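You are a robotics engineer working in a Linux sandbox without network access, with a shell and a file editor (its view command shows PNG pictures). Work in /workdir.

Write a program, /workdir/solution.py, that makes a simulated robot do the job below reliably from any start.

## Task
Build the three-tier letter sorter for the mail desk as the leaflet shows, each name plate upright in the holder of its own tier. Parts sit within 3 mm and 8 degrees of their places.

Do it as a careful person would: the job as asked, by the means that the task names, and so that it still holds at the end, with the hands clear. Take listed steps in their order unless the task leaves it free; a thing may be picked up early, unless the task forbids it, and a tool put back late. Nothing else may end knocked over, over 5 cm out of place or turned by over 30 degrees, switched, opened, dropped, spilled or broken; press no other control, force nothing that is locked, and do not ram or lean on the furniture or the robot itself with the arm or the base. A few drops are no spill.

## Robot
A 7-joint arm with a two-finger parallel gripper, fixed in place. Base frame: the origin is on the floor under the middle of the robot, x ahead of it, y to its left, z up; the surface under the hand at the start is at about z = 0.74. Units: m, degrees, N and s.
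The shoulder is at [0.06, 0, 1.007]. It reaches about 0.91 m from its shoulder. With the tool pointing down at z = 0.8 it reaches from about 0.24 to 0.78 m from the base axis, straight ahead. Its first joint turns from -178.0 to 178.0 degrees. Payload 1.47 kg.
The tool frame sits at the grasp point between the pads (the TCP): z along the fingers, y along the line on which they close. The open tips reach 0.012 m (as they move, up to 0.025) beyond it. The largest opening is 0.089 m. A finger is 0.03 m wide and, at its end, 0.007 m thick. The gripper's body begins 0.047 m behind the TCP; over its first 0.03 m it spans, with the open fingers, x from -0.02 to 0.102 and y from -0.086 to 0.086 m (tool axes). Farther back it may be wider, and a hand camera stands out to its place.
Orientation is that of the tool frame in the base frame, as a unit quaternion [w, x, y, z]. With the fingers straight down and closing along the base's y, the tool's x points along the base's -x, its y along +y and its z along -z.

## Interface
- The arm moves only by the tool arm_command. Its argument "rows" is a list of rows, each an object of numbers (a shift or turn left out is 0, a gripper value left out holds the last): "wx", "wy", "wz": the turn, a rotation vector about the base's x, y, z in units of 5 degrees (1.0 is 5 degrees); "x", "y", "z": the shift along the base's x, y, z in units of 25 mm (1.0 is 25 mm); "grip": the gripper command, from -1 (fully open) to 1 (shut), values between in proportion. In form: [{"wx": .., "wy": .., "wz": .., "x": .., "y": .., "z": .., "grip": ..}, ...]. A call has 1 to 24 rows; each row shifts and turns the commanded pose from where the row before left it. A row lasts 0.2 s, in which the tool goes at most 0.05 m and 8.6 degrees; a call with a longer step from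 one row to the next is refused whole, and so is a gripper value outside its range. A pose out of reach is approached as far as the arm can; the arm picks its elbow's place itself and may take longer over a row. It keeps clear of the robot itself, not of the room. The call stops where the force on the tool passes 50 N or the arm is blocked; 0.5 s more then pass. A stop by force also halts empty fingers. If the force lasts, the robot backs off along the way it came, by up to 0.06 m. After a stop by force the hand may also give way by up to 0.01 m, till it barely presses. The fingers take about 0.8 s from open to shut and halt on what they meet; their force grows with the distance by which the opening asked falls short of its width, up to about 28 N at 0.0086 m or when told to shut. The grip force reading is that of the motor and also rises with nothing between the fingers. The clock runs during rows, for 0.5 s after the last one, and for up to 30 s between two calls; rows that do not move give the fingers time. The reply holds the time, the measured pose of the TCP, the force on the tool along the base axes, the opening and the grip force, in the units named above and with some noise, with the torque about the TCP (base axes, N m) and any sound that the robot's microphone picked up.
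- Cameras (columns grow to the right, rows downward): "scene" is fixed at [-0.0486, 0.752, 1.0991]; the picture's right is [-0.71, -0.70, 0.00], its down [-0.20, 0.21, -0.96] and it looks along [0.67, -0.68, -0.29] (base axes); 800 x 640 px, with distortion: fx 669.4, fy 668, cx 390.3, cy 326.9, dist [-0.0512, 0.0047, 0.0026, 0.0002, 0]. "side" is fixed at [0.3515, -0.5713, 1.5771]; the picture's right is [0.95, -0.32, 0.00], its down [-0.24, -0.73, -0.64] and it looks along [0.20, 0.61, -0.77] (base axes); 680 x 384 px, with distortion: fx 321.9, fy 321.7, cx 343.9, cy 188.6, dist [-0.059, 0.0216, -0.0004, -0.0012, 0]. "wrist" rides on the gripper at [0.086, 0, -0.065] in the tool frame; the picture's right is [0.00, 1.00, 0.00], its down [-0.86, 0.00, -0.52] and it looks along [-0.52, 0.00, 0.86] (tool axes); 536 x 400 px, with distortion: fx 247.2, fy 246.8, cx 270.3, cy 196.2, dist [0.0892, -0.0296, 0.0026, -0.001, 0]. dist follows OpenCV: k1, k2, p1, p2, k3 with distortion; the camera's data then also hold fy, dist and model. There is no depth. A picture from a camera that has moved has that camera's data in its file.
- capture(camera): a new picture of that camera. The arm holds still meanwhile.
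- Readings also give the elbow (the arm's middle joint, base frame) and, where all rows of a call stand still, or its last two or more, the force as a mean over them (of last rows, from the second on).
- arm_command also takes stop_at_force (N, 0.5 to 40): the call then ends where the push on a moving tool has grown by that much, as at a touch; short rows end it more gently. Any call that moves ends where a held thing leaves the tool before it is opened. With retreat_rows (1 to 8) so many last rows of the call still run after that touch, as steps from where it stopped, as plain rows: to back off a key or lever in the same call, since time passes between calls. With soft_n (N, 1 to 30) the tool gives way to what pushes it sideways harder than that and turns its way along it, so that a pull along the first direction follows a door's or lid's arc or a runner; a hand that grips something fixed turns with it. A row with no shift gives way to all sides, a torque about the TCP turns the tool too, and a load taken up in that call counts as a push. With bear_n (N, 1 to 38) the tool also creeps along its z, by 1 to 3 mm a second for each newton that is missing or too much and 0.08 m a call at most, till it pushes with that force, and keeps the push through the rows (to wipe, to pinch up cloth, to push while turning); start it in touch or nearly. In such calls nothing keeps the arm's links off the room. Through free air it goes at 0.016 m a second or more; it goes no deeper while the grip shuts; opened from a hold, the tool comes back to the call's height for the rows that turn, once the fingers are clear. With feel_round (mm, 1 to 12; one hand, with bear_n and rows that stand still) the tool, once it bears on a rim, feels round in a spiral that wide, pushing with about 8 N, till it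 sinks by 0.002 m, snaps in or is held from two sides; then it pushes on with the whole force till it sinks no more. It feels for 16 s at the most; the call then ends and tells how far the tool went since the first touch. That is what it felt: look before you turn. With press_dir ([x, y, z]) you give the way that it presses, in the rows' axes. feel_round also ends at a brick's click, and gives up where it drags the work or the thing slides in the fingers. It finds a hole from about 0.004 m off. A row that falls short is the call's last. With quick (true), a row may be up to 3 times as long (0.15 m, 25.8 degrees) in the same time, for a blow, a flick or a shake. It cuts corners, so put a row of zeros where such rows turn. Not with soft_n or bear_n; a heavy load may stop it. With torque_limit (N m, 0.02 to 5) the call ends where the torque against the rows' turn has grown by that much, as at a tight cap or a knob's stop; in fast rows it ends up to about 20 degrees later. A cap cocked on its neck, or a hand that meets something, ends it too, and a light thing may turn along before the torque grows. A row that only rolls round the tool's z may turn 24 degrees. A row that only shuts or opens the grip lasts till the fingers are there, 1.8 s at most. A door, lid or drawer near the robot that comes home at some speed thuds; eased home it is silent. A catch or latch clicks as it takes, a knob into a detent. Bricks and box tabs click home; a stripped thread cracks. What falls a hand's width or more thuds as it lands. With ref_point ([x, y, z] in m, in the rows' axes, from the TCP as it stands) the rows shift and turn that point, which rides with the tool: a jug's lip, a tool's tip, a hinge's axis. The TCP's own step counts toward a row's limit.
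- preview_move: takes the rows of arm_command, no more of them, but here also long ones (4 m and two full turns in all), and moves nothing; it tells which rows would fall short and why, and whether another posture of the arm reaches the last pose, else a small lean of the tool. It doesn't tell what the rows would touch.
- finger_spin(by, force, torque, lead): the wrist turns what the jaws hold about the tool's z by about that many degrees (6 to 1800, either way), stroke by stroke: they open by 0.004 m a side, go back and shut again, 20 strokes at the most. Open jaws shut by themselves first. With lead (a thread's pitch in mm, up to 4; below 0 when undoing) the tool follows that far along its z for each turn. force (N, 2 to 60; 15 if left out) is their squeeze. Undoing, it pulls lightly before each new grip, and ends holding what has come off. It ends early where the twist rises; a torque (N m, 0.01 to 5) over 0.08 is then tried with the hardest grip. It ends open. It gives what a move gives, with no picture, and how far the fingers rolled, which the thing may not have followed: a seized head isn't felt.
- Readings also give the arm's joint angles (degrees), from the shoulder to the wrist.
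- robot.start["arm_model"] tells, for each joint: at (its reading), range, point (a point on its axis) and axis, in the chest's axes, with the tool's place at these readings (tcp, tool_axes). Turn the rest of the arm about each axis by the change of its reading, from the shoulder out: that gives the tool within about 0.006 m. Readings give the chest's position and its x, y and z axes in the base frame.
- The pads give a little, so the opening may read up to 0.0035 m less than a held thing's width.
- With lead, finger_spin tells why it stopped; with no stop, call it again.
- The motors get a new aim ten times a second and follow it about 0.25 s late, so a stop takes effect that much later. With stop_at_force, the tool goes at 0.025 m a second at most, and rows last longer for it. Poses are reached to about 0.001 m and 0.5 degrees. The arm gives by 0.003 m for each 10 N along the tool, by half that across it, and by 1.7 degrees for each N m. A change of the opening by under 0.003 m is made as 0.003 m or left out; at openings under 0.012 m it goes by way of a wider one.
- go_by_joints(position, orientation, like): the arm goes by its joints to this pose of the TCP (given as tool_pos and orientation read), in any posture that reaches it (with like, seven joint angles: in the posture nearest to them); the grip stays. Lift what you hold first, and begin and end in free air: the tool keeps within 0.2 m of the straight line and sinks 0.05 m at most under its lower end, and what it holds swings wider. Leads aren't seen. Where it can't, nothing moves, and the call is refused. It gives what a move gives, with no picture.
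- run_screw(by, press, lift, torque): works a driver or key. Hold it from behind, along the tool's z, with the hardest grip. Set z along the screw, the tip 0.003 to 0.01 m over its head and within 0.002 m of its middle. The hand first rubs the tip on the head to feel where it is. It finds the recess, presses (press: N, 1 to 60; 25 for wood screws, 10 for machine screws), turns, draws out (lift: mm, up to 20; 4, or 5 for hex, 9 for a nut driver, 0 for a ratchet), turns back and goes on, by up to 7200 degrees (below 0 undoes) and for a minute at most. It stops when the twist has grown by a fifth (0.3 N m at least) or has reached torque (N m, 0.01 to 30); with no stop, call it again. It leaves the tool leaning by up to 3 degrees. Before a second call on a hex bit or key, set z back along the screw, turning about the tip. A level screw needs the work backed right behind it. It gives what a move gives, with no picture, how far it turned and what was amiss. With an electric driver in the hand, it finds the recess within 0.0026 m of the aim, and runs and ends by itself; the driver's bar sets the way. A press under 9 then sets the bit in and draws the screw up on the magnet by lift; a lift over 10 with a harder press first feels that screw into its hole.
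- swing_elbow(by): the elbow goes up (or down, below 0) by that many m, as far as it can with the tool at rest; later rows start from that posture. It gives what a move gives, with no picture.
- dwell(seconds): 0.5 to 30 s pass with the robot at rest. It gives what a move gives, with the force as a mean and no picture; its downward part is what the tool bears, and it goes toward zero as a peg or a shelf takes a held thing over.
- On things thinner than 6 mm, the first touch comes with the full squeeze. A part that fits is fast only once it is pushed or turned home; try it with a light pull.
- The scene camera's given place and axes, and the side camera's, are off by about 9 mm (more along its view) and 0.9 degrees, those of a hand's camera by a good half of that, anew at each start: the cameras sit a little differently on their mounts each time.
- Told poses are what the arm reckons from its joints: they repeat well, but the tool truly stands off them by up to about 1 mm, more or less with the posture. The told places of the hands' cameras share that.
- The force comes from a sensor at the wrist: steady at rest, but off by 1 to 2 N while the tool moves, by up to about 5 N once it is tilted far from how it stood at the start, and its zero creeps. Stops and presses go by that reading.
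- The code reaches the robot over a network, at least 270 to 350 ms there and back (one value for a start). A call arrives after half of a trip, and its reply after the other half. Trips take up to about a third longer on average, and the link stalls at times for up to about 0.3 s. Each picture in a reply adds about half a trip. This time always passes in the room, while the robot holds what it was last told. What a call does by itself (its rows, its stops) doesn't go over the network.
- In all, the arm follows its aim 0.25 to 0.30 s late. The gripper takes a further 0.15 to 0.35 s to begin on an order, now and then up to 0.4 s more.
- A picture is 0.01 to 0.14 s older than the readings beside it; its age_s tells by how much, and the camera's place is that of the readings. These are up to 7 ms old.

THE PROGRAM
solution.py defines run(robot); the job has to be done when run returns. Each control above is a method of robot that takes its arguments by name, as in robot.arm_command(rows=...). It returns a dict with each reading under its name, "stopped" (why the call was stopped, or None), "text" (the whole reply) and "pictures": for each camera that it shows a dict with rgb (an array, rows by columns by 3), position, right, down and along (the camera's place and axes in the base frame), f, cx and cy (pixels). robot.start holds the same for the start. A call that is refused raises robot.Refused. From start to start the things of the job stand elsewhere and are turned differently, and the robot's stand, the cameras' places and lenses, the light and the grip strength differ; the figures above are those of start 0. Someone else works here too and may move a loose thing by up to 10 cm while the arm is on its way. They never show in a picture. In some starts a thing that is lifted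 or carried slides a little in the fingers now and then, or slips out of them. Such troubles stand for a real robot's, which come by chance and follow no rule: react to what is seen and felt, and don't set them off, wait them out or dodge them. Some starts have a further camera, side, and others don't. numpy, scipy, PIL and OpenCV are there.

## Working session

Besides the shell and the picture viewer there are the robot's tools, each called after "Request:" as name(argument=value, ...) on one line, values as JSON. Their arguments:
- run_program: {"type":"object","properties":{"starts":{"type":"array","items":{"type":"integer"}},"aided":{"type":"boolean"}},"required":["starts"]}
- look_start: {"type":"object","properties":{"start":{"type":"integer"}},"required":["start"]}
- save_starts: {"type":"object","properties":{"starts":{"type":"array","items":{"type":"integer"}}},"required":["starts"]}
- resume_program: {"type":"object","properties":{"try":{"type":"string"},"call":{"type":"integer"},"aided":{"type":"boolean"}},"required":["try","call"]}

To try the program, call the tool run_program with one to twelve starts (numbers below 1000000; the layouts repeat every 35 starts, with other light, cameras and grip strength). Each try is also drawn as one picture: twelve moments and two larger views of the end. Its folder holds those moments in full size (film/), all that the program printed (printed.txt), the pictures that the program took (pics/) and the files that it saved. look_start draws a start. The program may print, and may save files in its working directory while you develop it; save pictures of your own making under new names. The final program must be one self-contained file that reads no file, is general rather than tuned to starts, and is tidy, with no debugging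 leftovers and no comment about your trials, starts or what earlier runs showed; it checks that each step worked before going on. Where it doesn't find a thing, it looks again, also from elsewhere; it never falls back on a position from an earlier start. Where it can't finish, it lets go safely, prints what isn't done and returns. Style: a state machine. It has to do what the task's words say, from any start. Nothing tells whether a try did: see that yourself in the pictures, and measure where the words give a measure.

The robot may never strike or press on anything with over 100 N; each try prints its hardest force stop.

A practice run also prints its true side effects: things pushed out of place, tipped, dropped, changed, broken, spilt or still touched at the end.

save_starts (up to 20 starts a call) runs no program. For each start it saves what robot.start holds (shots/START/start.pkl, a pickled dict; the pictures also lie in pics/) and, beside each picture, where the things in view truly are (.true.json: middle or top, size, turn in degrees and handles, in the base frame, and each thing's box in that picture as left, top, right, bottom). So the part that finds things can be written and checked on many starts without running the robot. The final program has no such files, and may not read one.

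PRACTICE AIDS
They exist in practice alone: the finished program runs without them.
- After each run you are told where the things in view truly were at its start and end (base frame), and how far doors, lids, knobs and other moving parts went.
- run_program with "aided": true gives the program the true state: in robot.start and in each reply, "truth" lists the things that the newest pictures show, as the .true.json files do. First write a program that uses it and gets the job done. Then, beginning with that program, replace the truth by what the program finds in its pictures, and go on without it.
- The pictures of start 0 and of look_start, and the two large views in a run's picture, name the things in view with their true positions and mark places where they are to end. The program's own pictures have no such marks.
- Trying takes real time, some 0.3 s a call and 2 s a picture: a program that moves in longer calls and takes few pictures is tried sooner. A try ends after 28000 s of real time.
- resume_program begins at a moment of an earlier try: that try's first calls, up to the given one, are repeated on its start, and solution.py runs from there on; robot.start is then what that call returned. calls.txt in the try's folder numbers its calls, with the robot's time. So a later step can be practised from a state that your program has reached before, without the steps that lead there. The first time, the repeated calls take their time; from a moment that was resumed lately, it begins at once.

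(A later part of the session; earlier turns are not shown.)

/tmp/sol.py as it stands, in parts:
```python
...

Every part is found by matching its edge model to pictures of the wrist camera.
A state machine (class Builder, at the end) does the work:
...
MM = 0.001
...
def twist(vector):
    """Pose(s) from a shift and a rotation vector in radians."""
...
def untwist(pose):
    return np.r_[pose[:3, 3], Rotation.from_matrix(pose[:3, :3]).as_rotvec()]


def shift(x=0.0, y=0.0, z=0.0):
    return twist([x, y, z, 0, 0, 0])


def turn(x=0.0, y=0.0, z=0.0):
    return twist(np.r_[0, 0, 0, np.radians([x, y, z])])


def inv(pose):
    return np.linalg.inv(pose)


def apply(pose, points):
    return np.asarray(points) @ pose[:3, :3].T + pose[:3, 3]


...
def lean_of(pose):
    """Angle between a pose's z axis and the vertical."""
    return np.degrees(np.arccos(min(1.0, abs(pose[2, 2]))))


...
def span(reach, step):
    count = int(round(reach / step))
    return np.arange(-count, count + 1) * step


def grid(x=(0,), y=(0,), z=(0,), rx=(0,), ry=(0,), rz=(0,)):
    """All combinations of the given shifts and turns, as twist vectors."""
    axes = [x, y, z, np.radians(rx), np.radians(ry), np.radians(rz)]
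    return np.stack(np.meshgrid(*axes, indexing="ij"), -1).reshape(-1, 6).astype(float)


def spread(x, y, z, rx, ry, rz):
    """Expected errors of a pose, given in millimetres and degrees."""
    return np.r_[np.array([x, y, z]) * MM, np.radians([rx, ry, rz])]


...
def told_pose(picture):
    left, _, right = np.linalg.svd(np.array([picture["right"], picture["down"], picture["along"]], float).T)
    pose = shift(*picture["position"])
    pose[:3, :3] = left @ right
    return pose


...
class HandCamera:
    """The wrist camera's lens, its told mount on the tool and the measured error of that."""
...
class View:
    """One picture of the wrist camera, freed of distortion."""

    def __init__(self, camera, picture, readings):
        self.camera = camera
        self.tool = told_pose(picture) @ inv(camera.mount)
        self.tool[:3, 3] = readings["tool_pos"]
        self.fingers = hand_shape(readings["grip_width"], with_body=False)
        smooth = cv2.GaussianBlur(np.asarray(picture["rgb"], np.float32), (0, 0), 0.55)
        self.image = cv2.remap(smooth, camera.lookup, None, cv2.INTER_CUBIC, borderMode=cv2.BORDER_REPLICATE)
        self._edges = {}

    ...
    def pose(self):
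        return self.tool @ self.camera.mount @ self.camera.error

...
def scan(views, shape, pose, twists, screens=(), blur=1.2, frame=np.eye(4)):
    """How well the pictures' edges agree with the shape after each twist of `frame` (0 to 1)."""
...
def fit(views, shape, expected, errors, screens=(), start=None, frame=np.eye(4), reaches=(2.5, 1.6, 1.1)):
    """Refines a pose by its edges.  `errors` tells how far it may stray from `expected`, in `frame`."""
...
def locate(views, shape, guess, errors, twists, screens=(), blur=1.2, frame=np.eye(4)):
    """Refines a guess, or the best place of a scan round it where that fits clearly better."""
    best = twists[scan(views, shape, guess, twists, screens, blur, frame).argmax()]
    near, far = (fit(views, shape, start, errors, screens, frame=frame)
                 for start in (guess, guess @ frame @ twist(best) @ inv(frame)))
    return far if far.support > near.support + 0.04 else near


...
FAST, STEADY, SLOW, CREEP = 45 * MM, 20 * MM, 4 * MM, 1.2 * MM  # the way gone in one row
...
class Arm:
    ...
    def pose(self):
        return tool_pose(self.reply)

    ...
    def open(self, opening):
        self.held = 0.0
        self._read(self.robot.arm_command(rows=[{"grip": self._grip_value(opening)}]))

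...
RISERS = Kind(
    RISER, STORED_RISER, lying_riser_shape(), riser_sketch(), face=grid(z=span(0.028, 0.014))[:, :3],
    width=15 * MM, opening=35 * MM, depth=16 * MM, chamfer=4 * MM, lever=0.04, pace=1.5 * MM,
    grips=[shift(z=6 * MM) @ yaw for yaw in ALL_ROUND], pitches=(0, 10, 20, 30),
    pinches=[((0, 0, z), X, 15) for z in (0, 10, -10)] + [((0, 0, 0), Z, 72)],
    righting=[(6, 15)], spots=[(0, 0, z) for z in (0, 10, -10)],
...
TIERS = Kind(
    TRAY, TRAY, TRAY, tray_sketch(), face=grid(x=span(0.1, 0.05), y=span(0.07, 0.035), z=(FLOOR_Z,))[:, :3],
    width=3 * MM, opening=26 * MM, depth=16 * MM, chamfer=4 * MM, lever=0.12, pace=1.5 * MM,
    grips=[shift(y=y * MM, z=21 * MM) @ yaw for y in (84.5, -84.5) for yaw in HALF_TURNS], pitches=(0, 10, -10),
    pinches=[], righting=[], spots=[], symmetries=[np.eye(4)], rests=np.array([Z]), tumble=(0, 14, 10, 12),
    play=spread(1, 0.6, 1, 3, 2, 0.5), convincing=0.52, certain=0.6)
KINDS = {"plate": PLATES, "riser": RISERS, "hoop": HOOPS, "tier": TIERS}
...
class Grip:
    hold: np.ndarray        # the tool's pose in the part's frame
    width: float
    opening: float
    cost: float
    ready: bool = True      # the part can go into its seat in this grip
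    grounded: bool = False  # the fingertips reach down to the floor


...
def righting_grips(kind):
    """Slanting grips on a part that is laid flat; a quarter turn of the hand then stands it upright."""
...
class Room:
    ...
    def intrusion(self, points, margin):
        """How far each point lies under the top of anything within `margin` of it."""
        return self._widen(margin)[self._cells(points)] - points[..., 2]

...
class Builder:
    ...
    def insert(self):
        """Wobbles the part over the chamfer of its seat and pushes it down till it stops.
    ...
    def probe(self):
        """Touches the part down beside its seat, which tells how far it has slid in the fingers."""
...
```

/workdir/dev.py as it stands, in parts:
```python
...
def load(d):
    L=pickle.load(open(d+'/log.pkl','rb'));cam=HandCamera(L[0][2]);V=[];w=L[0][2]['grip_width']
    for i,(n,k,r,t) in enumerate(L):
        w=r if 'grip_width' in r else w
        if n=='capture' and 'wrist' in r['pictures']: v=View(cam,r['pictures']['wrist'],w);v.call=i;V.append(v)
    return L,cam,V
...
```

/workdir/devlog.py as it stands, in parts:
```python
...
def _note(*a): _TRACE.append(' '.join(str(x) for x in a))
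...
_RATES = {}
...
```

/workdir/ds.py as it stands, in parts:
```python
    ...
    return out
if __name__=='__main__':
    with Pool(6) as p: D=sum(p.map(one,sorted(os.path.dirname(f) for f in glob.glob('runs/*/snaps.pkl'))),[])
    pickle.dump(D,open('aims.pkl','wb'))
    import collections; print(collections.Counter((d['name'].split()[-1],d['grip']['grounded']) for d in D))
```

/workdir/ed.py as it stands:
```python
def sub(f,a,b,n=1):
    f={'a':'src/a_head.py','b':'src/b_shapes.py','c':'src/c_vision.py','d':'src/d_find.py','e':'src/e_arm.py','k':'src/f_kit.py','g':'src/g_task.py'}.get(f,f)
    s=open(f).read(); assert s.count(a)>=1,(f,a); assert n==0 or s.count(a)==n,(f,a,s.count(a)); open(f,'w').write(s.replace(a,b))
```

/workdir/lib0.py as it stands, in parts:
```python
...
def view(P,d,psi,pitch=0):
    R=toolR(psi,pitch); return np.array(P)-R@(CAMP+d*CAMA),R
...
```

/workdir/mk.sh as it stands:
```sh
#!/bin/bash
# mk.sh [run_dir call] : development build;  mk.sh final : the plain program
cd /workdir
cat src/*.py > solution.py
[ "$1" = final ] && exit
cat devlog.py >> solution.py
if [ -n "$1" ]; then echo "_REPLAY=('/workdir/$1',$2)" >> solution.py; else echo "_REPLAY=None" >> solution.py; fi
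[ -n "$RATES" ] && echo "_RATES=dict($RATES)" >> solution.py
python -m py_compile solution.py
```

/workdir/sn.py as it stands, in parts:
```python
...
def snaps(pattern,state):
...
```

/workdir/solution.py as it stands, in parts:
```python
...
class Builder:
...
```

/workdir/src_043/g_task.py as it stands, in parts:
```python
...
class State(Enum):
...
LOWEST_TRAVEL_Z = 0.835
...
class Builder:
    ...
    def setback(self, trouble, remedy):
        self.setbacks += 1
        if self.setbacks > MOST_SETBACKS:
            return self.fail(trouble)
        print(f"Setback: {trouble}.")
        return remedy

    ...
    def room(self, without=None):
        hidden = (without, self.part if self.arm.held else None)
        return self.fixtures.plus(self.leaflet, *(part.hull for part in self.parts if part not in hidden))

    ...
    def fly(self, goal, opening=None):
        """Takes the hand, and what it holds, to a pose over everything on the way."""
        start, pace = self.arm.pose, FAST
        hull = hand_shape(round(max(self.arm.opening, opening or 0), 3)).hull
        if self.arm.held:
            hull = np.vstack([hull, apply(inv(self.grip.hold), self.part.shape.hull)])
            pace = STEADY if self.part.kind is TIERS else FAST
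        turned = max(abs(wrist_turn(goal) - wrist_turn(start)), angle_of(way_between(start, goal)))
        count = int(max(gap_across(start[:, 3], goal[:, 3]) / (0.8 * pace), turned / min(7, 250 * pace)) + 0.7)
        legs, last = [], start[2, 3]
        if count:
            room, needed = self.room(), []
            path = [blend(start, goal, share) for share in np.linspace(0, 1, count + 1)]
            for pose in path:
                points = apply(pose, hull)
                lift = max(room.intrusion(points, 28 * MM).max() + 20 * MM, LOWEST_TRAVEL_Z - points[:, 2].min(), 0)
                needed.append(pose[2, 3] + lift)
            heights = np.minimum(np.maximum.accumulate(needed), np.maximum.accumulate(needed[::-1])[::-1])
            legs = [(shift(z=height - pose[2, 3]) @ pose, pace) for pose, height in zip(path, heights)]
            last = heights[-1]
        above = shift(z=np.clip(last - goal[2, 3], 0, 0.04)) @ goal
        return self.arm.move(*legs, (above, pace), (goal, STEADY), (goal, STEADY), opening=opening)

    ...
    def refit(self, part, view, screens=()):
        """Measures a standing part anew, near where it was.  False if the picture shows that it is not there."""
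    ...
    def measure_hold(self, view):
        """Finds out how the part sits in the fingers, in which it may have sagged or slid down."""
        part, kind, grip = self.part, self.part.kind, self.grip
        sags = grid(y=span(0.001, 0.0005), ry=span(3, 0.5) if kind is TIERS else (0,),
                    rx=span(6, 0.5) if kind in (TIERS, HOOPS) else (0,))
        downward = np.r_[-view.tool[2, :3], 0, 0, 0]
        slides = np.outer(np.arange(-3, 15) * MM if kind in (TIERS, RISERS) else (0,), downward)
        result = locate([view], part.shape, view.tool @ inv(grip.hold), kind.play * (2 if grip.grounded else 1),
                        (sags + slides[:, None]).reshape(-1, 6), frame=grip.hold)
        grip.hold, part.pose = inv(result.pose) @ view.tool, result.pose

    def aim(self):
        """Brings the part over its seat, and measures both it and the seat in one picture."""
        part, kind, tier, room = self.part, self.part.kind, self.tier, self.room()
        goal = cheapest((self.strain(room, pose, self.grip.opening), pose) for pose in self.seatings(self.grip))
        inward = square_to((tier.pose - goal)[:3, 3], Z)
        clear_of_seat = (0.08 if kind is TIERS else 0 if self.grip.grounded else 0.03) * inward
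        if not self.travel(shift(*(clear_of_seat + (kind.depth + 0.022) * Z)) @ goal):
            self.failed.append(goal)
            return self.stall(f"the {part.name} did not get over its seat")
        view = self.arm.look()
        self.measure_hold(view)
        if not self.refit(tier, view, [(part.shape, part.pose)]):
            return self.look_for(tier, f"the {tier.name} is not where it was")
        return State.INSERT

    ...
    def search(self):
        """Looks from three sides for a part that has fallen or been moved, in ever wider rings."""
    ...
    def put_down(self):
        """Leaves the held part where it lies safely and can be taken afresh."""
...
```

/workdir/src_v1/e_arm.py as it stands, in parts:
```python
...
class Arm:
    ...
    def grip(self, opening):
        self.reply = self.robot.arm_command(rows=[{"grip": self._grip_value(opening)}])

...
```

```bash
cd /workdir && cat > t31.py <<'EOF'
import sys,pickle,gzip,json,time; sys.path.insert(0,'/tmp')
from sol import *
from PIL import Image
np.set_printoptions(suppress=True,linewidth=170,precision=1)
U=np.array([1e3,1e3,1e3,57.3,57.3,57.3])
D=[d for d in pickle.load(open('aims.pkl','rb')) if d['grip']['grounded'] or d['name']=='riser']
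def case217():
    S=pickle.loads(gzip.decompress(pickle.load(open('runs/045_start217/snaps.pkl','rb'))[0]))
    s,o=pickle.load(open('runs/046_start217/probe.pkl','rb'))
    start=pickle.load(open('runs/045_start217/log.pkl','rb'))[0][2]
    cam=HandCamera(start)
    pic=json.load(open('runs/044_start217/pics/259_wrist.json')); pic['rgb']=np.array(Image.open('runs/044_start217/pics/259_wrist.png').convert('RGB'))
    tool=told_pose(pic)@inv(cam.mount)
    g=min(righting_grips(RISERS),key=lambda g:min(lean_of(tool@inv(g.hold)),180-lean_of(tool@inv(g.hold))))
    a=dict(run='217aim',call=217,name='riser',grip=g.__dict__,error=S['error'],start=start,shot={'pictures':{'wrist':pic}},readings=dict(tool_pos=tool[:3,3],grip_width=.0149),after=[])
    return [a,dict(a,run='217rel',shot=o[0],readings=s)]
D=case217()+D
pickle.dump(D,open('aims2.pkl','wb'))
def view_of(d):
    cam=HandCamera(d['start']); cam.error=d['error']; return View(cam,d['shot']['pictures']['wrist'],d['readings'])
def old(view,kind,hold,grounded):
    sags = grid(y=span(0.001, 0.0005)); downward = np.r_[-view.tool[2, :3], 0, 0, 0]
    slides = np.outer(np.arange(-3, 15) * MM if kind in (TIERS, RISERS) else (0,), downward)
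    return locate([view], kind.shape, view.tool @ inv(hold), kind.play * (2 if grounded else 1),(sags + slides[:, None]).reshape(-1, 6), frame=hold)
def free(view,kind,hold):
    guess=view.tool@inv(hold); frame=hold@shift(*apply(inv(hold),np.zeros(3))*(1,0,1))
    tw=grid(x=span(0.012,0.0015),z=span(0.012,0.0015),ry=span(30,3))
    sc=scan([view],kind.shape,guess,tw,frame=frame); out=[]
    for k in np.argsort(-sc)[:6]:
        out.append(fit([view],kind.shape,guess@frame@twist(tw[k])@inv(frame),spread(3,1,3,0.3,8,0.02),frame=frame))
    return max(out,key=lambda r:r.support),frame
if __name__=='__main__':
  for d in D:
    kind=KINDS[d['name'].split()[-1]]; v=view_of(d); hold=d['grip']['hold']; g=v.tool@inv(hold)
    t0=time.time(); a=old(v,kind,hold,d['grip']['grounded']); b,fr=free(v,kind,hold)
    T=[t for t in d['shot'].get('truth',[]) if np.linalg.norm(np.array(t['centre'])-g[:3,3])<.025 and d['name'].split()[-1] in t['name']]
    tr=(np.array(T[0]['centre'])-g[:3,3])@v.tool[:3,:3]*1e3 if T else None
    print(d['run'][5:],d['call'],d['name'][-5:],f'old {a.support:.2f}',(untwist(inv(g@fr)@a.pose@fr)*U)[[0,2,4]],f'free {b.support:.2f}',(untwist(inv(g@fr)@b.pose@fr)*U)[[0,2,4]],f'lean {lean_of(b.pose):.0f}','true',tr[[0,2]] if T else None,T[0].get('tilt') if T else None,[x[3:30] for x in d['after']])
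EOF
time python t31.py
```

```text
m 217 riser old 0.44 [3.9 3.1 0.8] free 0.62 [ -6.2  11.8 -10.3] lean 10 true None None []
l 217 riser old 0.50 [ 2.4  6.  -0.1] free 0.49 [-0.1  7.9 -0.4] lean 1 true [-2.5  5.5] 164 []
031_start121 103 riser old 0.60 [-0.6  0.5 -0.5] free 0.63 [-1.3  1.2  3.9] lean 4 true [-0.9  0.2] 0 ['the riser has slipped out o']
031_start121 196 riser old 0.68 [-0.4  1.6 -0. ] free 0.70 [-0.9  2.1  1.2] lean 1 true [0.3 0.4] 180 []
031_start121 315 riser old 0.67 [0.5 0.1 0.3] free 0.71 [-0.4  1.6  1. ] lean 1 true [0.3 0.2] 180 ['the riser has slipped out o']
031_start130 113 riser old 0.70 [-1.5 -0.3  0.4] free 0.74 [-0.4 -1.6 -2. ] lean 2 true [-0.6 -1.3] 0 []
031_start130 233 riser old 0.75 [-1.2 -1.6 -0.5] free 0.76 [-0.8 -1.8 -1.8] lean 2 true [-0.8 -1.1] 0 ['the riser has slipped out o']
031_start130 533 riser old 0.61 [0.2 0.1 0.5] free 0.64 [-0.9  1.3  1.8] lean 2 true [1.1 0.3] 0 []
031_start48 258 plate old 0.88 [-0.3  0.6 -0.1] free 0.90 [-0.7  1.  -0.3] lean 0 true [0.  0.4] 0 []
031_start70 115 riser old 0.79 [ 0.3 -0.2  0. ] free 0.79 [ 0.4 -0.3 -0.1] lean 1 true [ 0.8 -0.2] 1 []
031_start70 223 riser old 0.79 [-0.9  0.  -0.3] free 0.78 [-1.2  0.4 -0.1] lean 1 true [-0.  -0.2] 0 []
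031_start99 74 plate old 0.76 [0.5 1.  0.3] free 0.86 [-1.   2.4  1.7] lean 2 true [-0.2  1.2] 0 []
035_start141 92 plate old 0.85 [-0.4  0.7 -0.1] free 0.89 [-1.3  1.5  1.9] lean 2 true [-0.1  0.1] 0 []
035_start141 168 riser old 0.69 [-0.4  0.  -0.1] free 0.72 [ 0.6 -1.5 -6. ] lean 6 true [-0.3 -0.1] 1 ['the riser has slipped out o']
035_start142 129 riser old 0.73 [-0.5  0.1 -1.2] free 0.76 [ 0.1 -0.4 -2.8] lean 3 true [-0.8 -0.3] 1 []
035_start142 212 riser old 0.73 [-0.4  0.2  0.1] free 0.77 [-1.   1.2 -2.4] lean 2 true [-0.9 -0. ] 180 ['the riser has slipped out o']
035_start142 240 riser old 0.72 [-0.6  5.7  1.1] free 0.80 [-1.8  7.1  2.4] lean 3 true [-1.4  5.4] 2 []
035_start145 67 plate old 0.82 [-0.1  0.5 -0.1] free 0.88 [-0.4  0.8 -2.5] lean 3 true [0.7 0.6] 1 ['the black tier is not where']
035_start146 90 plate old 0.86 [-0.1  0.7  0. ] free 0.89 [-0.6  1.2  0.9] lean 1 true [0.2 0.4] 0 []
035_start146 150 riser old 0.73 [-0.3 -0.1 -0.6] free 0.69 [-1.6  1.1  2.1] lean 2 true [-0.1 -0.1] 1 ['the riser has slipped out o']
035_start146 202 riser old 0.74 [-1.   0.4 -0.7] free 0.76 [-0.5 -0.2 -1.8] lean 2 true [-1.1 -0.6] 180 []
035_start148 82 riser old 0.67 [-0.1  0.2  0.9] free 0.72 [-0.6  0.9 -2.3] lean 2 true [0.2 0.2] 1 []
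035_start148 208 riser old 0.63 [-0.   0.3 -0.2] free 0.67 [ 0.1  0.1 -2.3] lean 2 true [-0.9  0.2] 179 ['the riser has slipped out o']
036_start157 110 riser old 0.70 [-0.   0.   0.8] free 0.74 [-0.5  0.5 -3.6] lean 4 true [-0.4  0.5] 1 []
037_start172 114 riser old 0.69 [-0.5  0.  -0.2] free 0.76 [-0.2 -0.9  2.1] lean 2 true [-0.2 -0.6] 0 ['the blue tier has slipped o']
038_start158 189 riser old 0.67 [ 0.2 -0.2  0.6] free 0.70 [ 0.  -0.1 -4.2] lean 4 true [ 0.1 -0. ] 179 []
038_start161 253 plate old 0.85 [0.3 0.8 0.2] free 0.91 [ 0.   1.2 -1.6] lean 2 true [0.2 0.9] 0 []
038_start162 195 plate old 0.85 [-0.3  0.4 -0.1] free 0.89 [-1.5  1.4  0.2] lean 1 true [-0.1  0.7] 0 []
038_start176 81 riser old 0.70 [ 0.3 -0.2 -0.2] free 0.74 [-0.5  0.7  2.2] lean 2 true [0.2 0.3] 180 []
039_start141 126 riser old 0.72 [-0.1  0.   0.1] free 0.72 [-0.2  0.1  0.2] lean 0 true [0.2 0.3] 0 ['the riser has slipped out o']
039_start141 172 riser old 0.69 [-0.4  0.4 -0. ] free 0.69 [ 1.4 -1.9 -6.4] lean 6 true [-0.6 -0.4] 1 []
039_start141 335 riser old 0.67 [-1.   0.4 -0.5] free 0.68 [-1.5  1.  -0.3] lean 0 true [-0.3 -0.9] 0 []
039_start147 69 plate old 0.88 [-0.1  0.1 -0.1] free 0.89 [-0.1  0.1 -2.2] lean 2 true [ 0.8 -0.4] 0 []
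039_start147 302 plate old 0.90 [0.  0.4 0. ] free 0.93 [ 0.   0.5 -1.5] lean 1 true [0.1 0.3] 0 []
039_start148 73 plate old 0.87 [0.  0.9 0.1] free 0.90 [-0.5  1.3  0.3] lean 0 true [0.3 0.8] 0 []
039_start148 265 riser old 0.68 [-0.2  0.3  0. ] free 0.76 [-0.2  0.5 -2.6] lean 3 true [0.  0.5] 0 []
040_start179 215 riser old 0.73 [-1.1  0.6 -0.2] free 0.72 [ 0.1 -1.2 -4.6] lean 4 true [-1.1  0.1] 0 []
040_start180 162 riser old 0.70 [0.3 0.2 0.2] free 0.73 [ 0.2  0.4 -3.1] lean 3 true [0.3 0.2] 0 []
040_start181 132 plate old 0.82 [0.6 1.5 0.4] free 0.89 [-0.6  2.7  1.1] lean 1 true [-0.1  2. ] 0 []
040_start182 81 riser old 0.73 [ 0.1 -0.   0.8] free 0.75 [-0.2  0.2 -3.8] lean 4 true [1.1 0.7] 180 []
040_start185 72 riser old 0.74 [ 0.7  0.8 -0.3] free 0.73 [ 0.4  1.1 -0. ] lean 1 true [1.1 0.5] 1 []
040_start187 142 plate old 0.84 [0.1 0.8 0.1] free 0.87 [-0.4  1.3 -0.9] lean 1 true [0.6 0.3] 1 []
040_start187 419 plate old 0.79 [-0.   1.2  0.1] free 0.89 [-1.3  2.3 -1.4] lean 2 true [-0.2  1.2] 3 []
040_start188 178 riser old 0.75 [-0.2  0.5  0.5] free 0.77 [ 0.4 -0.3 -3. ] lean 3 true [-0.2  0.2] 180 []
040_start189 189 plate old 0.87 [-1.5 -0.2 -0.6] free 0.92 [-1.7 -0.  -3.4] lean 3 true [-1.   0.9] 0 []
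040_start189 237 riser old 0.61 [0.3 0.4 0.2] free 0.65 [ 0.1  0.6 -2.6] lean 3 true [1.1 1. ] 180 []
real	0m5.532s
user	0m5.266s
sys	0m0.473s
```

```bash
cd /workdir && cat > t32.py <<'EOF'
from t31 import *
def skew(view,kind,hold):
    guess=view.tool@inv(hold); frame=hold@shift(*apply(inv(hold),np.zeros(3))*(1,0,1))
    tw=grid(x=span(0.012,0.0015),z=span(0.012,0.0015),ry=span(30,3))
    r=locate([view],kind.shape,guess,spread(3,1,3,0.3,8,0.02),tw,frame=frame)
    return r,np.degrees(untwist(inv(guess@frame)@r.pose@frame)[4])
for nm in ('riser','plate'):
  for th in (0,5,-5,10,-10,15,-15,25,-25):
    R=[]
    for d in D[2:]:
        if not d['name'].endswith(nm): continue
        kind=KINDS[nm]; v=d.setdefault('v',view_of(d)); hold=d['grip']['hold']
        up=np.sign((v.tool@inv(hold))[2,2])
        piv=shift(*apply(inv(hold),up*(0.006 if nm=='riser' else 0.009)*Z)*(1,0,1))
        h=hold@piv@turn(y=th)@inv(piv)
        v2=View.__new__(View); v2.__dict__=dict(v.__dict__); 
        a=old(v,kind,h,d['grip']['grounded']); b,t=skew(v,kind,h); R.append((a.support,b.support-a.support,abs(t)))
    R=np.array(R); print(nm,th,'old',np.percentile(R[:,0]*100,(0,10,50,90,100)),'gain',np.percentile(R[:,1]*100,(0,10,50,90,100)),'tilt',np.percentile(R[:,2],(0,10,50,90,100)))
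d=D[0];print(skew(view_of(d),RISERS,d['grip']['hold']))
EOF
time python t32.py; for k in riser plate hoop tier; do for f in runs/03[1-9]*/trace.txt runs/04*/trace.txt; do awk '/^AIM/{a=$2" "$3} /measure_hold/{print a, $0}' $f; done | grep -E "^([a-z]+ )?$k " | sed 's/.*s=\([0-9.]*\) d.*/\1/' | sort -n | awk -v k=$k '{a[NR]=$1} END{print k,NR,a[1],a[2],a[3],a[4],a[int(NR/20)],a[int(NR/2)]}'; done
```

```text
riser 0 old [60.  62.8 69.9 74.6 79.2] gain [-3.1 -0.7  0.5  3.2  8.3] tilt [0.  0.1 1.1 2.4 2.7]
riser 5 old [44.3 63.1 70.7 75.2 76.4] gain [-2.4 -0.8  1.1  6.7 22.3] tilt [0.1 0.7 2.2 6.2 7.5]
riser -5 old [51.7 61.8 68.2 72.6 75.3] gain [-2.  -0.3  1.5  8.2 12.1] tilt [ 1.6  2.3  3.   5.3 10.5]
riser 10 old [43.7 57.7 61.7 66.4 70.9] gain [ 2.3  3.8  9.2 15.  21.8] tilt [ 3.   4.1  6.3 10.  12.1]
riser -10 old [41.9 55.2 60.  66.2 72.3] gain [ 0.4  4.3  8.6 14.6 24.7] tilt [ 3.1  6.2  7.5  9.2 12. ]
riser 15 old [42.2 46.  50.6 55.3 56.2] gain [ 7.6 14.5 20.8 24.7 26.8] tilt [ 7.2  8.9 11.7 16.7 17.6]
riser -15 old [34.9 47.2 54.4 58.  61.3] gain [ 0.1  3.4 15.1 22.7 32.9] tilt [ 2.6  5.9 12.  14.4 18.2]
riser 25 old [35.9 39.5 45.6 51.2 54.8] gain [ 6.5 16.  26.9 30.7 40.7] tilt [18.2 19.  22.1 26.6 27.4]
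riser -25 old [33.3 37.2 44.9 50.9 54.2] gain [ 1.9  7.8 15.4 29.9 42.9] tilt [ 6.6  7.9 17.6 21.6 23.4]
plate 0 old [75.9 80.2 84.8 88.2 90.4] gain [0.9 1.7 3.4 8.8 9.6] tilt [0.3 0.5 1.1 2.3 2.8]
plate 5 old [79.4 80.4 85.4 88.7 90.2] gain [1.4 1.9 3.6 7.2 8.4] tilt [1.7 2.  3.2 5.2 6. ]
plate -5 old [60.8 70.5 74.8 78.8 79.4] gain [ 6.3  9.9 14.6 19.1 27.8] tilt [3.3 3.5 5.9 7.4 7.6]
plate 10 old [63.4 64.7 70.9 78.1 78.8] gain [ 9.9 12.  16.9 24.8 26.3] tilt [ 6.2  6.7  7.7 10.  10.7]
plate -10 old [57.  59.9 66.4 74.8 75.8] gain [11.4 12.7 19.1 26.6 32.1] tilt [ 0.7  1.9  6.  10.9 12.2]
plate 15 old [43.9 45.1 51.7 54.9 56.9] gain [31.4 34.  37.  43.1 45.5] tilt [10.9 11.3 12.3 14.6 15.4]
plate -15 old [54.1 55.  62.7 68.  76.5] gain [11.8 16.6 26.  30.8 35.4] tilt [ 0.2  1.   9.8 16.9 17.2]
plate 25 old [33.6 36.1 39.7 44.2 44.9] gain [41.9 43.5 47.1 55.3 55.9] tilt [20.2 20.8 21.8 24.6 25.5]
plate -25 old [53.  54.  58.  65.3 68.3] gain [19.4 21.5 28.4 31.2 34.5] tilt [10.7 13.1 24.  26.5 27.5]
(Fit(pose=array([[-0.5,  0.9,  0.1,  0.4],
       [-0.9, -0.5, -0. , -0. ],
       [-0. , -0.1,  1. ,  0.9],
       [ 0. ,  0. ,  0. ,  1. ]]), support=np.float64(0.5925401522572455), count=100), np.float64(-5.5726891174873145))
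riser 426 0.54 0.54 0.54 0.55 0.59 0.69
plate 156 0.64 0.67 0.68 0.68 0.73 0.87
hoop 105 0.60 0.60 0.60 0.61 0.61 0.80
tier 102 0.60 0.60 0.62 0.63 0.63 0.74
real	0m22.346s
user	0m23.633s
sys	0m0.681s
```

```bash
cd /workdir && python - <<'EOF'
from ed import sub
sub('g','''        start, pace = self.arm.pose, FAST
''','''        start, pace, clearance = self.arm.pose, FAST, 20 * MM
''')
sub('g','''            pace = STEADY if self.part.kind is TIERS else FAST
''','''            if self.part.kind is TIERS:
                pace, clearance = STEADY, 42 * MM   # it may slide down in the fingers, and its far side sag
''')
sub('g','''                lift = max(room.intrusion(points, 28 * MM).max() + 20 * MM, LOWEST_TRAVEL_Z - points[:, 2].min(), 0)
''','''                lift = max(room.intrusion(points, 28 * MM).max() + clearance, LOWEST_TRAVEL_Z - points[:, 2].min(), 0)
''')
sub('g','''        """Finds out how the part sits in the fingers, in which it may have sagged or slid down."""
''','''        """Finds out how far the part has sagged or slid down in the fingers.  False if it sits askew.

        A part taken off the floor is held by the pads' corners and swivels easily, so it has to fit better.
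        """
''')
sub('g','''        grip.hold, part.pose = inv(result.pose) @ view.tool, result.pose
''','''        grip.hold, part.pose = inv(result.pose) @ view.tool, result.pose
        return result.support > kind.convincing + 0.15 * grip.grounded - 0.01 * len(self.attempts)
''')
sub('g','''        self.measure_hold(view)
        if not self.refit(tier, view, [(part.shape, part.pose)]):
''','''        if not self.measure_hold(view):
            return self.setback(f"the {part.name} sits askew in the fingers", State.SET_DOWN)
        if not self.refit(tier, view, [(part.shape, part.pose)]):
            if kind is TIERS:
                self.put_down()
''')
EOF
sed -n '/def take_stock/,/def reach_round/p' src/g_task.py; awk 'length>120{print FILENAME": "FNR}' src/*.py
for f in runs/02*/trace.txt runs/03*/trace.txt runs/04*/trace.txt; do awk -v f=$f '/^AIM/{a=$2" "$3} /measure_hold/{print f, a, $0}' $f; done | python -c "
import sys,re
for l in sys.stdin:
    s=float(re.search(r's=([\d.]+) d',l)[1])
    if s<(0.58 if 'tier' in l.split('measure')[0].split('txt')[1] or 'plate' in l else 0.52): print(l[5:120].strip())"
```

```text
    def take_stock(self):
        """Finds the small parts on the boards beside the base tier, from more sides while any is lacking."""
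        base, known, finds = self.named("black tier"), self.parts, []
        for swings in ((-60, 60), (-15, 105), (-105, 15)):
            self.parts = list(known)
            for tier in (self.named("white tier"), self.named("blue tier")):
                side = np.sign(tier.home[1, 3] - base.home[1, 3])
                centre = tier.home[:3, 3] + (-0.03, 0.05 * side, 0.02)
                views = [self.view_of(centre, 0.3, bearing(centre) + swing * side, 12) for swing in swings]
                if self.sightings and not any([self.sight_tier(tier, view) for view in views]):
                    return self.setback(f"the {tier.name} is not where it was", State.SURVEY)
                finds += self.stored_parts(views, centre)
            if self.add_likeliest(finds) > 0.64 and not any(self.lacking(step.name) for step in self.steps):
                break
        if not self.spare(self.step.name):
            return self.fail(f"no {self.step.name} was found")
        self.fixtures = self.fixtures.plus(*(board_points(hoop.home, Y * (hoop.home - base.home)[1, 3])
                                             for hoop in self.spare("hoop")))
        return State.CALIBRATE if self.sightings else State.CHOOSE

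    def calibrate(self):
        """Close pictures from opposite sides tell where the camera sits on the hand."""
        base = self.named("black tier")
        for yaw in (90, -90):
            if not self.sight_tier(base, self.view_of(base.pose[:3, 3] + 0.02 * Z, 0.19, yaw, 0)):
                return self.setback("the black tier is not where it was", State.SURVEY)
        self.sightings = []
        return State.CHOOSE

    # ------------------------------------------------------------ one step of the leaflet

    def choose(self):
        """Picks the part for the next step; those round the next tier go first, to clear the way to it."""
        if self.step is None:
            return State.FINISH
        if not self.spare(self.step.name):
            return self.setback(f"no {self.step.name} is known", State.TAKE_STOCK)
        next_tier = self.named("blue tier" if self.step.tier == "black tier" else "white tier")
        self.part = cheapest((gap_across(part.pose[:, 3], SHOULDER) + (gap(part.pose, next_tier.pose) > 0.3), part)
                             for part in self.spare(self.step.name))
        return State.INSPECT

    def inspect(self):
        """Plans a grip that also suits the seat, and measures the part from right above it."""
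        part, room = self.part, self.room(without=self.part)
        part.pose = plumb(part.pose)
        cost, self.grip = self.best_grip(room, part)
        cost += 80 * self.tried_here(State.GRASP)
        if cost > AWKWARD and part.kind.spots and not is_upright(part.pose):
            dragging_cost, self.stroke = self.best_stroke(room, part)
            if dragging_cost + 150 * self.tried_here(State.DRAG) < cost:
                return State.DRAG
        if self.grip is None:
            return self.look_for(part, f"the {part.name} offers no grip")
        before, just_found, self.sought = part.pose, self.sought is part, None
        if not self.travel(backed_off(part.pose @ self.grip.hold, 0.05), self.grip.opening):
            self.failed.append(part.pose @ self.grip.hold)
            return self.setback(f"the hand did not get over the {part.name}", State.INSPECT)
        if self.grip.ready and not self.grip.grounded and not self.refit(part, self.look()) and not just_found:
            return self.look_for(part, f"the {part.name} is not where it was")
        if gap(part.pose, before) > 6 * MM:
            return self.setback(f"the {part.name} stands a little aside", State.INSPECT)
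        return State.GRASP

    def reach_round(self):
021_start99/trace.txt yellow plate     measure_hold n=71 s=0.25 d [ 0.1  0.1 -0.1  0.1  0.  -0. ] at [446.2   4.2 8
```

```bash
cd /workdir && cat >> devlog.py <<'EOF'
_mh, _refit, _DOUBTED = Builder.measure_hold, Builder.refit, set()
def _mh2(b, view):
    ok = _mh(b, view)
    if _RATES.get('askew') and ('a', id(b.step)) not in _DOUBTED and (b.grip.grounded or _RNG[0].random() < 0.03):
        _DOUBTED.add(('a', id(b.step))); _note('    made-up askew'); return False
    return ok
def _refit2(b, part, view, screens=()):
    if _RATES.get('askew') and screens and b.part.kind is TIERS and ('s', id(b.step)) not in _DOUBTED:
        _DOUBTED.add(('s', id(b.step)))
        if _RNG[0].random() < 0.25: _note('    made-up missing stack'); return False
    return _refit(b, part, view, screens)
Builder.measure_hold, Builder.refit = _mh2, _refit2
EOF
RATES="riser=0.09,plate=0.15,tier=0.3,askew=1" ./mk.sh && tail -2 solution.py
```

```text
_REPLAY=None
_RATES=dict(riser=0.09,plate=0.15,tier=0.3,askew=1)
```

Request:
run_program(starts=[190,191,192,193,194,195], aided=true)

```text
start 190: the program ran to its end; ended at 692 s after 276 calls; force stops 0; side effects: none; picture: runs/047_start190/film.png
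truly, at the start (base frame, m): black letter tier middle [0.497, 0.177, 0.76], turned -86.0 degrees; blue letter tier middle [0.477, 0.414, 0.768], turned -90.0 degrees; tier riser middle [0.405, 0.588, 0.786], turned -90.0 degrees; tier riser middle [0.46, 0.588, 0.786], turned -90.0 degrees; tier riser middle [0.515, 0.588, 0.786], turned -90.0 degrees; tier riser middle [0.57, 0.588, 0.786], turned -90.0 degrees; carrying hoop middle [0.308, 0.41, 0.781], turned 0.0 degrees; red name plate middle [0.308, 0.578, 0.763], turned -90.0 degrees; yellow name plate middle [0.353, 0.578, 0.763], turned -90.0 degrees; white letter tier middle [0.469, -0.081, 0.768], turned -93.0 degrees; tier riser middle [0.387, -0.25, 0.786], turned -93.0 degrees; tier riser middle [0.442, -0.253, 0.786], turned -93.0 degrees; tier riser middle [0.497, -0.256, 0.786], turned -93.0 degrees; tier riser middle [0.552, -0.259, 0.786], turned -93.0 degrees; carrying hoop middle [0.3, -0.068, 0.781], turned -3.0 degrees; green name plate middle [0.308, -0.236, 0.763], turned -93.0 degrees
truly, at the end (base frame, m): black letter tier middle [0.498, 0.177, 0.76], turned -86.0 degrees; blue letter tier middle [0.499, 0.177, 0.84], turned -86.0 degrees; tier riser middle [0.583, 0.276, 0.8], turned -85.0 degrees; tier riser middle [0.595, 0.089, 0.8], turned -87.0 degrees; tier riser middle [0.413, 0.266, 0.8], turned -31.0 degrees; tier riser middle [0.425, 0.079, 0.8], turned -59.0 degrees; carrying hoop middle [0.511, 0.083, 0.955], turned -87.0 degrees; red name plate middle [0.378, 0.17, 0.759], turned -86.0 degrees; yellow name plate middle [0.38, 0.17, 0.839], turned -86.0 degrees; white letter tier middle [0.5, 0.177, 0.92], turned -86.0 degrees; tier riser middle [0.584, 0.276, 0.88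], turned -29.0 degrees; tier riser middle [0.596, 0.089, 0.88], turned -59.0 degrees; tier riser middle [0.414, 0.266, 0.88], turned -29.0 degrees; tier riser middle [0.426, 0.078, 0.88], turned -60.0 degrees; carrying hoop middle [0.5, 0.271, 0.955], turned 93.0 degrees; green name plate middle [0.381, 0.17, 0.919], turned 94.0 degrees
Setback: the blue tier has slipped out of the fingers.
The letter sorter is built.

start 191: the program ran to its end; ended at 717 s after 283 calls; force stops 0; side effects: none; picture: runs/047_start191/film.png
truly, at the start (base frame, m): black letter tier middle [0.472, 0.067, 0.76], turned -88.0 degrees; blue letter tier middle [0.473, 0.305, 0.768], turned -90.0 degrees; tier riser middle [0.4, 0.479, 0.786], turned -90.0 degrees; tier riser middle [0.455, 0.479, 0.786], turned -90.0 degrees; tier riser middle [0.51, 0.48, 0.786], turned -90.0 degrees; tier riser middle [0.565, 0.48, 0.786], turned -90.0 degrees; carrying hoop middle [0.305, 0.3, 0.781], turned 0.0 degrees; red name plate middle [0.303, 0.468, 0.763], turned -90.0 degrees; yellow name plate middle [0.348, 0.468, 0.763], turned -90.0 degrees; white letter tier middle [0.483, -0.17, 0.768], turned -89.0 degrees; tier riser middle [0.414, -0.345, 0.786], turned -89.0 degrees; tier riser middle [0.469, -0.345, 0.786], turned -89.0 degrees; tier riser middle [0.524, -0.344, 0.786], turned -89.0 degrees; tier riser middle [0.579, -0.343, 0.786], turned -89.0 degrees; carrying hoop middle [0.315, -0.169, 0.781], turned 1.0 degrees; green name plate middle [0.334, -0.336, 0.763], turned -89.0 degrees
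truly, at the end (base frame, m): black letter tier middle [0.473, 0.068, 0.76], turned -88.0 degrees; blue letter tier middle [0.474, 0.068, 0.84], turned -88.0 degrees; tier riser middle [0.561, 0.164, 0.8], turned -86.0 degrees; tier riser middle [0.567, -0.024, 0.8], turned -148.0 degrees; tier riser middle [0.391, 0.159, 0.8], turned -87.0 degrees; tier riser middle [0.397, -0.028, 0.8], turned -178.0 degrees; carrying hoop middle [0.483, -0.026, 0.955], turned -88.0 degrees; red name plate middle [0.354, 0.064, 0.759], turned -88.0 degrees; yellow name plate middle [0.355, 0.064, 0.839], turned -88.0 degrees; white letter tier middle [0.475, 0.068, 0.92], turned -88.0 degrees; tier riser middle [0.562, 0.165, 0.88], turned -28.0 degrees; tier riser middle [0.568, -0.023, 0.88], turned -57.0 degrees; tier riser middle [0.392, 0.159, 0.88], turned -28.0 degrees; tier riser middle [0.398, -0.029, 0.88], turned -57.0 degrees; carrying hoop middle [0.478, 0.162, 0.955], turned 92.0 degrees; green name plate middle [0.355, 0.065, 0.919], turned 92.0 degrees
Setback: the blue tier is not where it was.
Setback: the blue tier has slipped out of the fingers.
The letter sorter is built.

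start 192: the program ran to its end; ended at 1373 s after 451 calls; force stops 0; side effects: none; picture: runs/047_start192/film.png
truly, at the start (base frame, m): black letter tier middle [0.467, 0.065, 0.76], turned -85.0 degrees; blue letter tier middle [0.477, 0.314, 0.768], turned -90.0 degrees; tier riser middle [0.405, 0.488, 0.786], turned -90.0 degrees; tier riser middle [0.46, 0.488, 0.786], turned -90.0 degrees; tier riser middle [0.515, 0.488, 0.786], turned -90.0 degrees; tier riser middle [0.57, 0.488, 0.786], turned -90.0 degrees; carrying hoop middle [0.308, 0.31, 0.781], turned 0.0 degrees; red name plate middle [0.308, 0.478, 0.763], turned -90.0 degrees; yellow name plate middle [0.353, 0.478, 0.763], turned -90.0 degrees; white letter tier middle [0.485, -0.182, 0.768], turned -91.0 degrees; tier riser middle [0.409, -0.355, 0.786], turned -91.0 degrees; tier riser middle [0.464, -0.356, 0.786], turned -91.0 degrees; tier riser middle [0.519, -0.357, 0.786], turned -91.0 degrees; tier riser middle [0.574, -0.359, 0.786], turned -91.0 degrees; carrying hoop middle [0.316, -0.175, 0.781], turned -1.0 degrees; green name plate middle [0.33, -0.343, 0.763], turned -91.0 degrees
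truly, at the end (base frame, m): black letter tier middle [0.467, 0.065, 0.76], turned -85.0 degrees; blue letter tier middle [0.467, 0.065, 0.84], turned -85.0 degrees; tier riser middle [0.549, 0.166, 0.8], turned 83.0 degrees; tier riser middle [0.565, -0.021, 0.8], turned -145.0 degrees; tier riser middle [0.379, 0.152, 0.8], turned -83.0 degrees; tier riser middle [0.395, -0.035, 0.8], turned -85.0 degrees; carrying hoop middle [0.308, 0.31, 0.781], turned 0.0 degrees; red name plate middle [0.348, 0.055, 0.759], turned -85.0 degrees; yellow name plate middle [0.348, 0.054, 0.839], turned -85.0 degrees; white letter tier middle [0.468, 0.065, 0.92], turned -85.0 degrees; tier riser middle [0.549, 0.167, 0.88], turned -56.0 degrees; tier riser middle [0.566, -0.02, 0.88], turned -56.0 degrees; tier riser middle [0.379, 0.152, 0.88], turned -26.0 degrees; tier riser middle [0.396, -0.036, 0.88], turned -105.0 degrees; carrying hoop middle [0.316, -0.175, 0.781], turned -1.0 degrees; green name plate middle [0.328, -0.135, 0.749], turned -43.0 degrees
Setback: the red plate has slipped out of the fingers.
Setback: the riser sits askew in the fingers.
Setback: the riser has to be taken afresh.
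Setback: the blue tier has slipped out of the fingers.
Setback: the riser has slipped out of the fingers.
Setback: the riser sits askew in the fingers.
Setback: the riser has to be taken afresh.
Setback: the green plate has slipped out of the fingers.
Setback: the green plate was not found again.
Setback: no green plate is known.
Stopped: no green plate was found. Not done: green plate onto the white tier; hoop onto the white tier; hoop onto the white tier.

start 193: the program ran to its end; ended at 957 s after 354 calls; force stops 0; side effects: none; picture: runs/047_start193/film.png
truly, at the start (base frame, m): black letter tier middle [0.548, 0.016, 0.76], turned -91.0 degrees; blue letter tier middle [0.527, 0.264, 0.768], turned -90.0 degrees; tier riser middle [0.455, 0.438, 0.786], turned -90.0 degrees; tier riser middle [0.51, 0.438, 0.786], turned -90.0 degrees; tier riser middle [0.565, 0.438, 0.786], turned -90.0 degrees; tier riser middle [0.62, 0.438, 0.786], turned -90.0 degrees; carrying hoop middle [0.358, 0.26, 0.781], turned 0.0 degrees; red name plate middle [0.358, 0.428, 0.763], turned -90.0 degrees; yellow name plate middle [0.403, 0.428, 0.763], turned -90.0 degrees; white letter tier middle [0.527, -0.224, 0.768], turned -90.0 degrees; tier riser middle [0.455, -0.398, 0.786], turned -90.0 degrees; tier riser middle [0.51, -0.398, 0.786], turned -90.0 degrees; tier riser middle [0.565, -0.398, 0.786], turned -90.0 degrees; tier riser middle [0.62, -0.398, 0.786], turned -90.0 degrees; carrying hoop middle [0.358, -0.22, 0.781], turned 0.0 degrees; green name plate middle [0.375, -0.388, 0.763], turned -90.0 degrees
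truly, at the end (base frame, m): black letter tier middle [0.549, 0.017, 0.76], turned -91.0 degrees; blue letter tier middle [0.55, 0.016, 0.84], turned -91.0 degrees; tier riser middle [0.642, 0.109, 0.8], turned -62.0 degrees; tier riser middle [0.637, -0.08, 0.8], turned 179.0 degrees; tier riser middle [0.471, 0.112, 0.8], turned -91.0 degrees; tier riser middle [0.468, -0.076, 0.8], turned -91.0 degrees; carrying hoop middle [0.553, -0.078, 0.955], turned -91.0 degrees; red name plate middle [0.43, 0.02, 0.759], turned -91.0 degrees; yellow name plate middle [0.43, 0.019, 0.839], turned -92.0 degrees; white letter tier middle [0.55, 0.016, 0.92], turned -91.0 degrees; tier riser middle [0.642, 0.108, 0.88], turned -61.0 degrees; tier riser middle [0.638, -0.08, 0.88], turned 72.0 degrees; tier riser middle [0.472, 0.112, 0.88], turned -31.0 degrees; tier riser middle [0.468, -0.076, 0.88], turned -61.0 degrees; carrying hoop middle [0.557, 0.11, 0.955], turned 89.0 degrees; green name plate middle [0.43, 0.019, 0.919], turned 89.0 degrees
Setback: the red plate sits askew in the fingers.
Setback: the red plate has to be taken afresh.
Setback: the fingers did not get hold of the red plate.
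Setback: the red plate has to be taken afresh.
Setback: the riser has slipped out of the fingers.
Setback: the hoop sits askew in the fingers.
Setback: the hoop has to be taken afresh.
The letter sorter is built.

start 194: the program ran to its end; ended at 1219 s after 444 calls; force stops 0; side effects: none; picture: runs/047_start194/film.png
truly, at the start (base frame, m): black letter tier middle [0.443, -0.028, 0.76], turned -82.0 degrees; blue letter tier middle [0.527, 0.214, 0.768], turned -90.0 degrees; tier riser middle [0.455, 0.388, 0.786], turned -90.0 degrees; tier riser middle [0.51, 0.388, 0.786], turned -90.0 degrees; tier riser middle [0.565, 0.388, 0.786], turned -90.0 degrees; tier riser middle [0.62, 0.388, 0.786], turned -90.0 degrees; carrying hoop middle [0.358, 0.21, 0.781], turned 0.0 degrees; red name plate middle [0.358, 0.378, 0.763], turned -90.0 degrees; yellow name plate middle [0.403, 0.378, 0.763], turned -90.0 degrees; white letter tier middle [0.527, -0.274, 0.768], turned -90.0 degrees; tier riser middle [0.455, -0.448, 0.786], turned -90.0 degrees; tier riser middle [0.51, -0.448, 0.786], turned -90.0 degrees; tier riser middle [0.565, -0.448, 0.786], turned -90.0 degrees; tier riser middle [0.62, -0.448, 0.786], turned -90.0 degrees; carrying hoop middle [0.358, -0.27, 0.781], turned 0.0 degrees; green name plate middle [0.375, -0.438, 0.763], turned -90.0 degrees
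truly, at the end (base frame, m): black letter tier middle [0.444, -0.028, 0.76], turned -82.0 degrees; blue letter tier middle [0.445, -0.028, 0.84], turned -82.0 degrees; tier riser middle [0.522, 0.077, 0.8], turned -114.0 degrees; tier riser middle [0.546, -0.109, 0.8], turned -142.0 degrees; tier riser middle [0.353, 0.055, 0.8], turned -115.0 degrees; tier riser middle [0.378, -0.132, 0.8], turned -143.0 degrees; carrying hoop middle [0.438, 0.065, 0.955], turned -82.0 degrees; red name plate middle [0.326, -0.044, 0.759], turned 97.0 degrees; yellow name plate middle [0.326, -0.044, 0.839], turned 97.0 degrees; white letter tier middle [0.446, -0.029, 0.92], turned -82.0 degrees; tier riser middle [0.523, 0.077, 0.88], turned -52.0 degrees; tier riser middle [0.547, -0.11, 0.88], turned -82.0 degrees; tier riser middle [0.354, 0.054, 0.88], turned -87.0 degrees; tier riser middle [0.379, -0.132, 0.88], turned -82.0 degrees; carrying hoop middle [0.464, -0.121, 0.955], turned 98.0 degrees; green name plate middle [0.327, -0.045, 0.919], turned 98.0 degrees
Setback: the riser has slipped out of the fingers.
Setback: the riser lay too close to something to be gripped.
Setback: the riser has to be taken afresh.
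Setback: the riser sits askew in the fingers.
Setback: the riser has to be taken afresh.
Setback: the white tier has slipped out of the fingers.
Setback: the green plate has slipped out of the fingers.
Setback: the fingers did not get hold of the green plate.
Setback: the green plate lay too close to something to be gripped.
Setback: the green plate has to be taken afresh.
Setback: the green plate sits askew in the fingers.
Setback: the green plate has to be taken afresh.
The letter sorter is built.

start 195: the program ran to its end; ended at 844 s after 323 calls; force stops 0; side effects: none; picture: runs/047_start195/film.png
truly, at the start (base frame, m): black letter tier middle [0.378, 0.12, 0.76], turned -89.0 degrees; blue letter tier middle [0.427, 0.364, 0.768], turned -90.0 degrees; tier riser middle [0.355, 0.538, 0.786], turned -90.0 degrees; tier riser middle [0.41, 0.538, 0.786], turned -90.0 degrees; tier riser middle [0.465, 0.538, 0.786], turned -90.0 degrees; tier riser middle [0.52, 0.538, 0.786], turned -90.0 degrees; carrying hoop middle [0.258, 0.36, 0.781], turned 0.0 degrees; red name plate middle [0.258, 0.528, 0.763], turned -90.0 degrees; yellow name plate middle [0.303, 0.528, 0.763], turned -90.0 degrees; white letter tier middle [0.43, -0.135, 0.768], turned -90.0 degrees; tier riser middle [0.358, -0.309, 0.786], turned -90.0 degrees; tier riser middle [0.413, -0.309, 0.786], turned -90.0 degrees; tier riser middle [0.468, -0.309, 0.786], turned -90.0 degrees; tier riser middle [0.523, -0.309, 0.786], turned -90.0 degrees; carrying hoop middle [0.261, -0.13, 0.781], turned 0.0 degrees; green name plate middle [0.278, -0.298, 0.763], turned -90.0 degrees
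truly, at the end (base frame, m): black letter tier middle [0.379, 0.119, 0.76], turned -88.0 degrees; blue letter tier middle [0.38, 0.119, 0.84], turned -88.0 degrees; tier riser middle [0.466, 0.216, 0.8], turned -88.0 degrees; tier riser middle [0.472, 0.028, 0.8], turned -119.0 degrees; tier riser middle [0.297, 0.211, 0.8], turned -88.0 degrees; tier riser middle [0.302, 0.023, 0.8], turned 151.0 degrees; carrying hoop middle [0.389, 0.025, 0.955], turned -88.0 degrees; red name plate middle [0.259, 0.115, 0.759], turned -88.0 degrees; yellow name plate middle [0.26, 0.115, 0.839], turned -88.0 degrees; white letter tier middle [0.381, 0.119, 0.92], turned -88.0 degrees; tier riser middle [0.467, 0.216, 0.88], turned -28.0 degrees; tier riser middle [0.473, 0.028, 0.88], turned -59.0 degrees; tier riser middle [0.298, 0.211, 0.88], turned -29.0 degrees; tier riser middle [0.303, 0.023, 0.88], turned -58.0 degrees; carrying hoop middle [0.383, 0.213, 0.955], turned 92.0 degrees; green name plate middle [0.261, 0.115, 0.919], turned 92.0 degrees
Setback: the black tier is not where it was.
Setback: the white tier has slipped out of the fingers.
The letter sorter is built.
```

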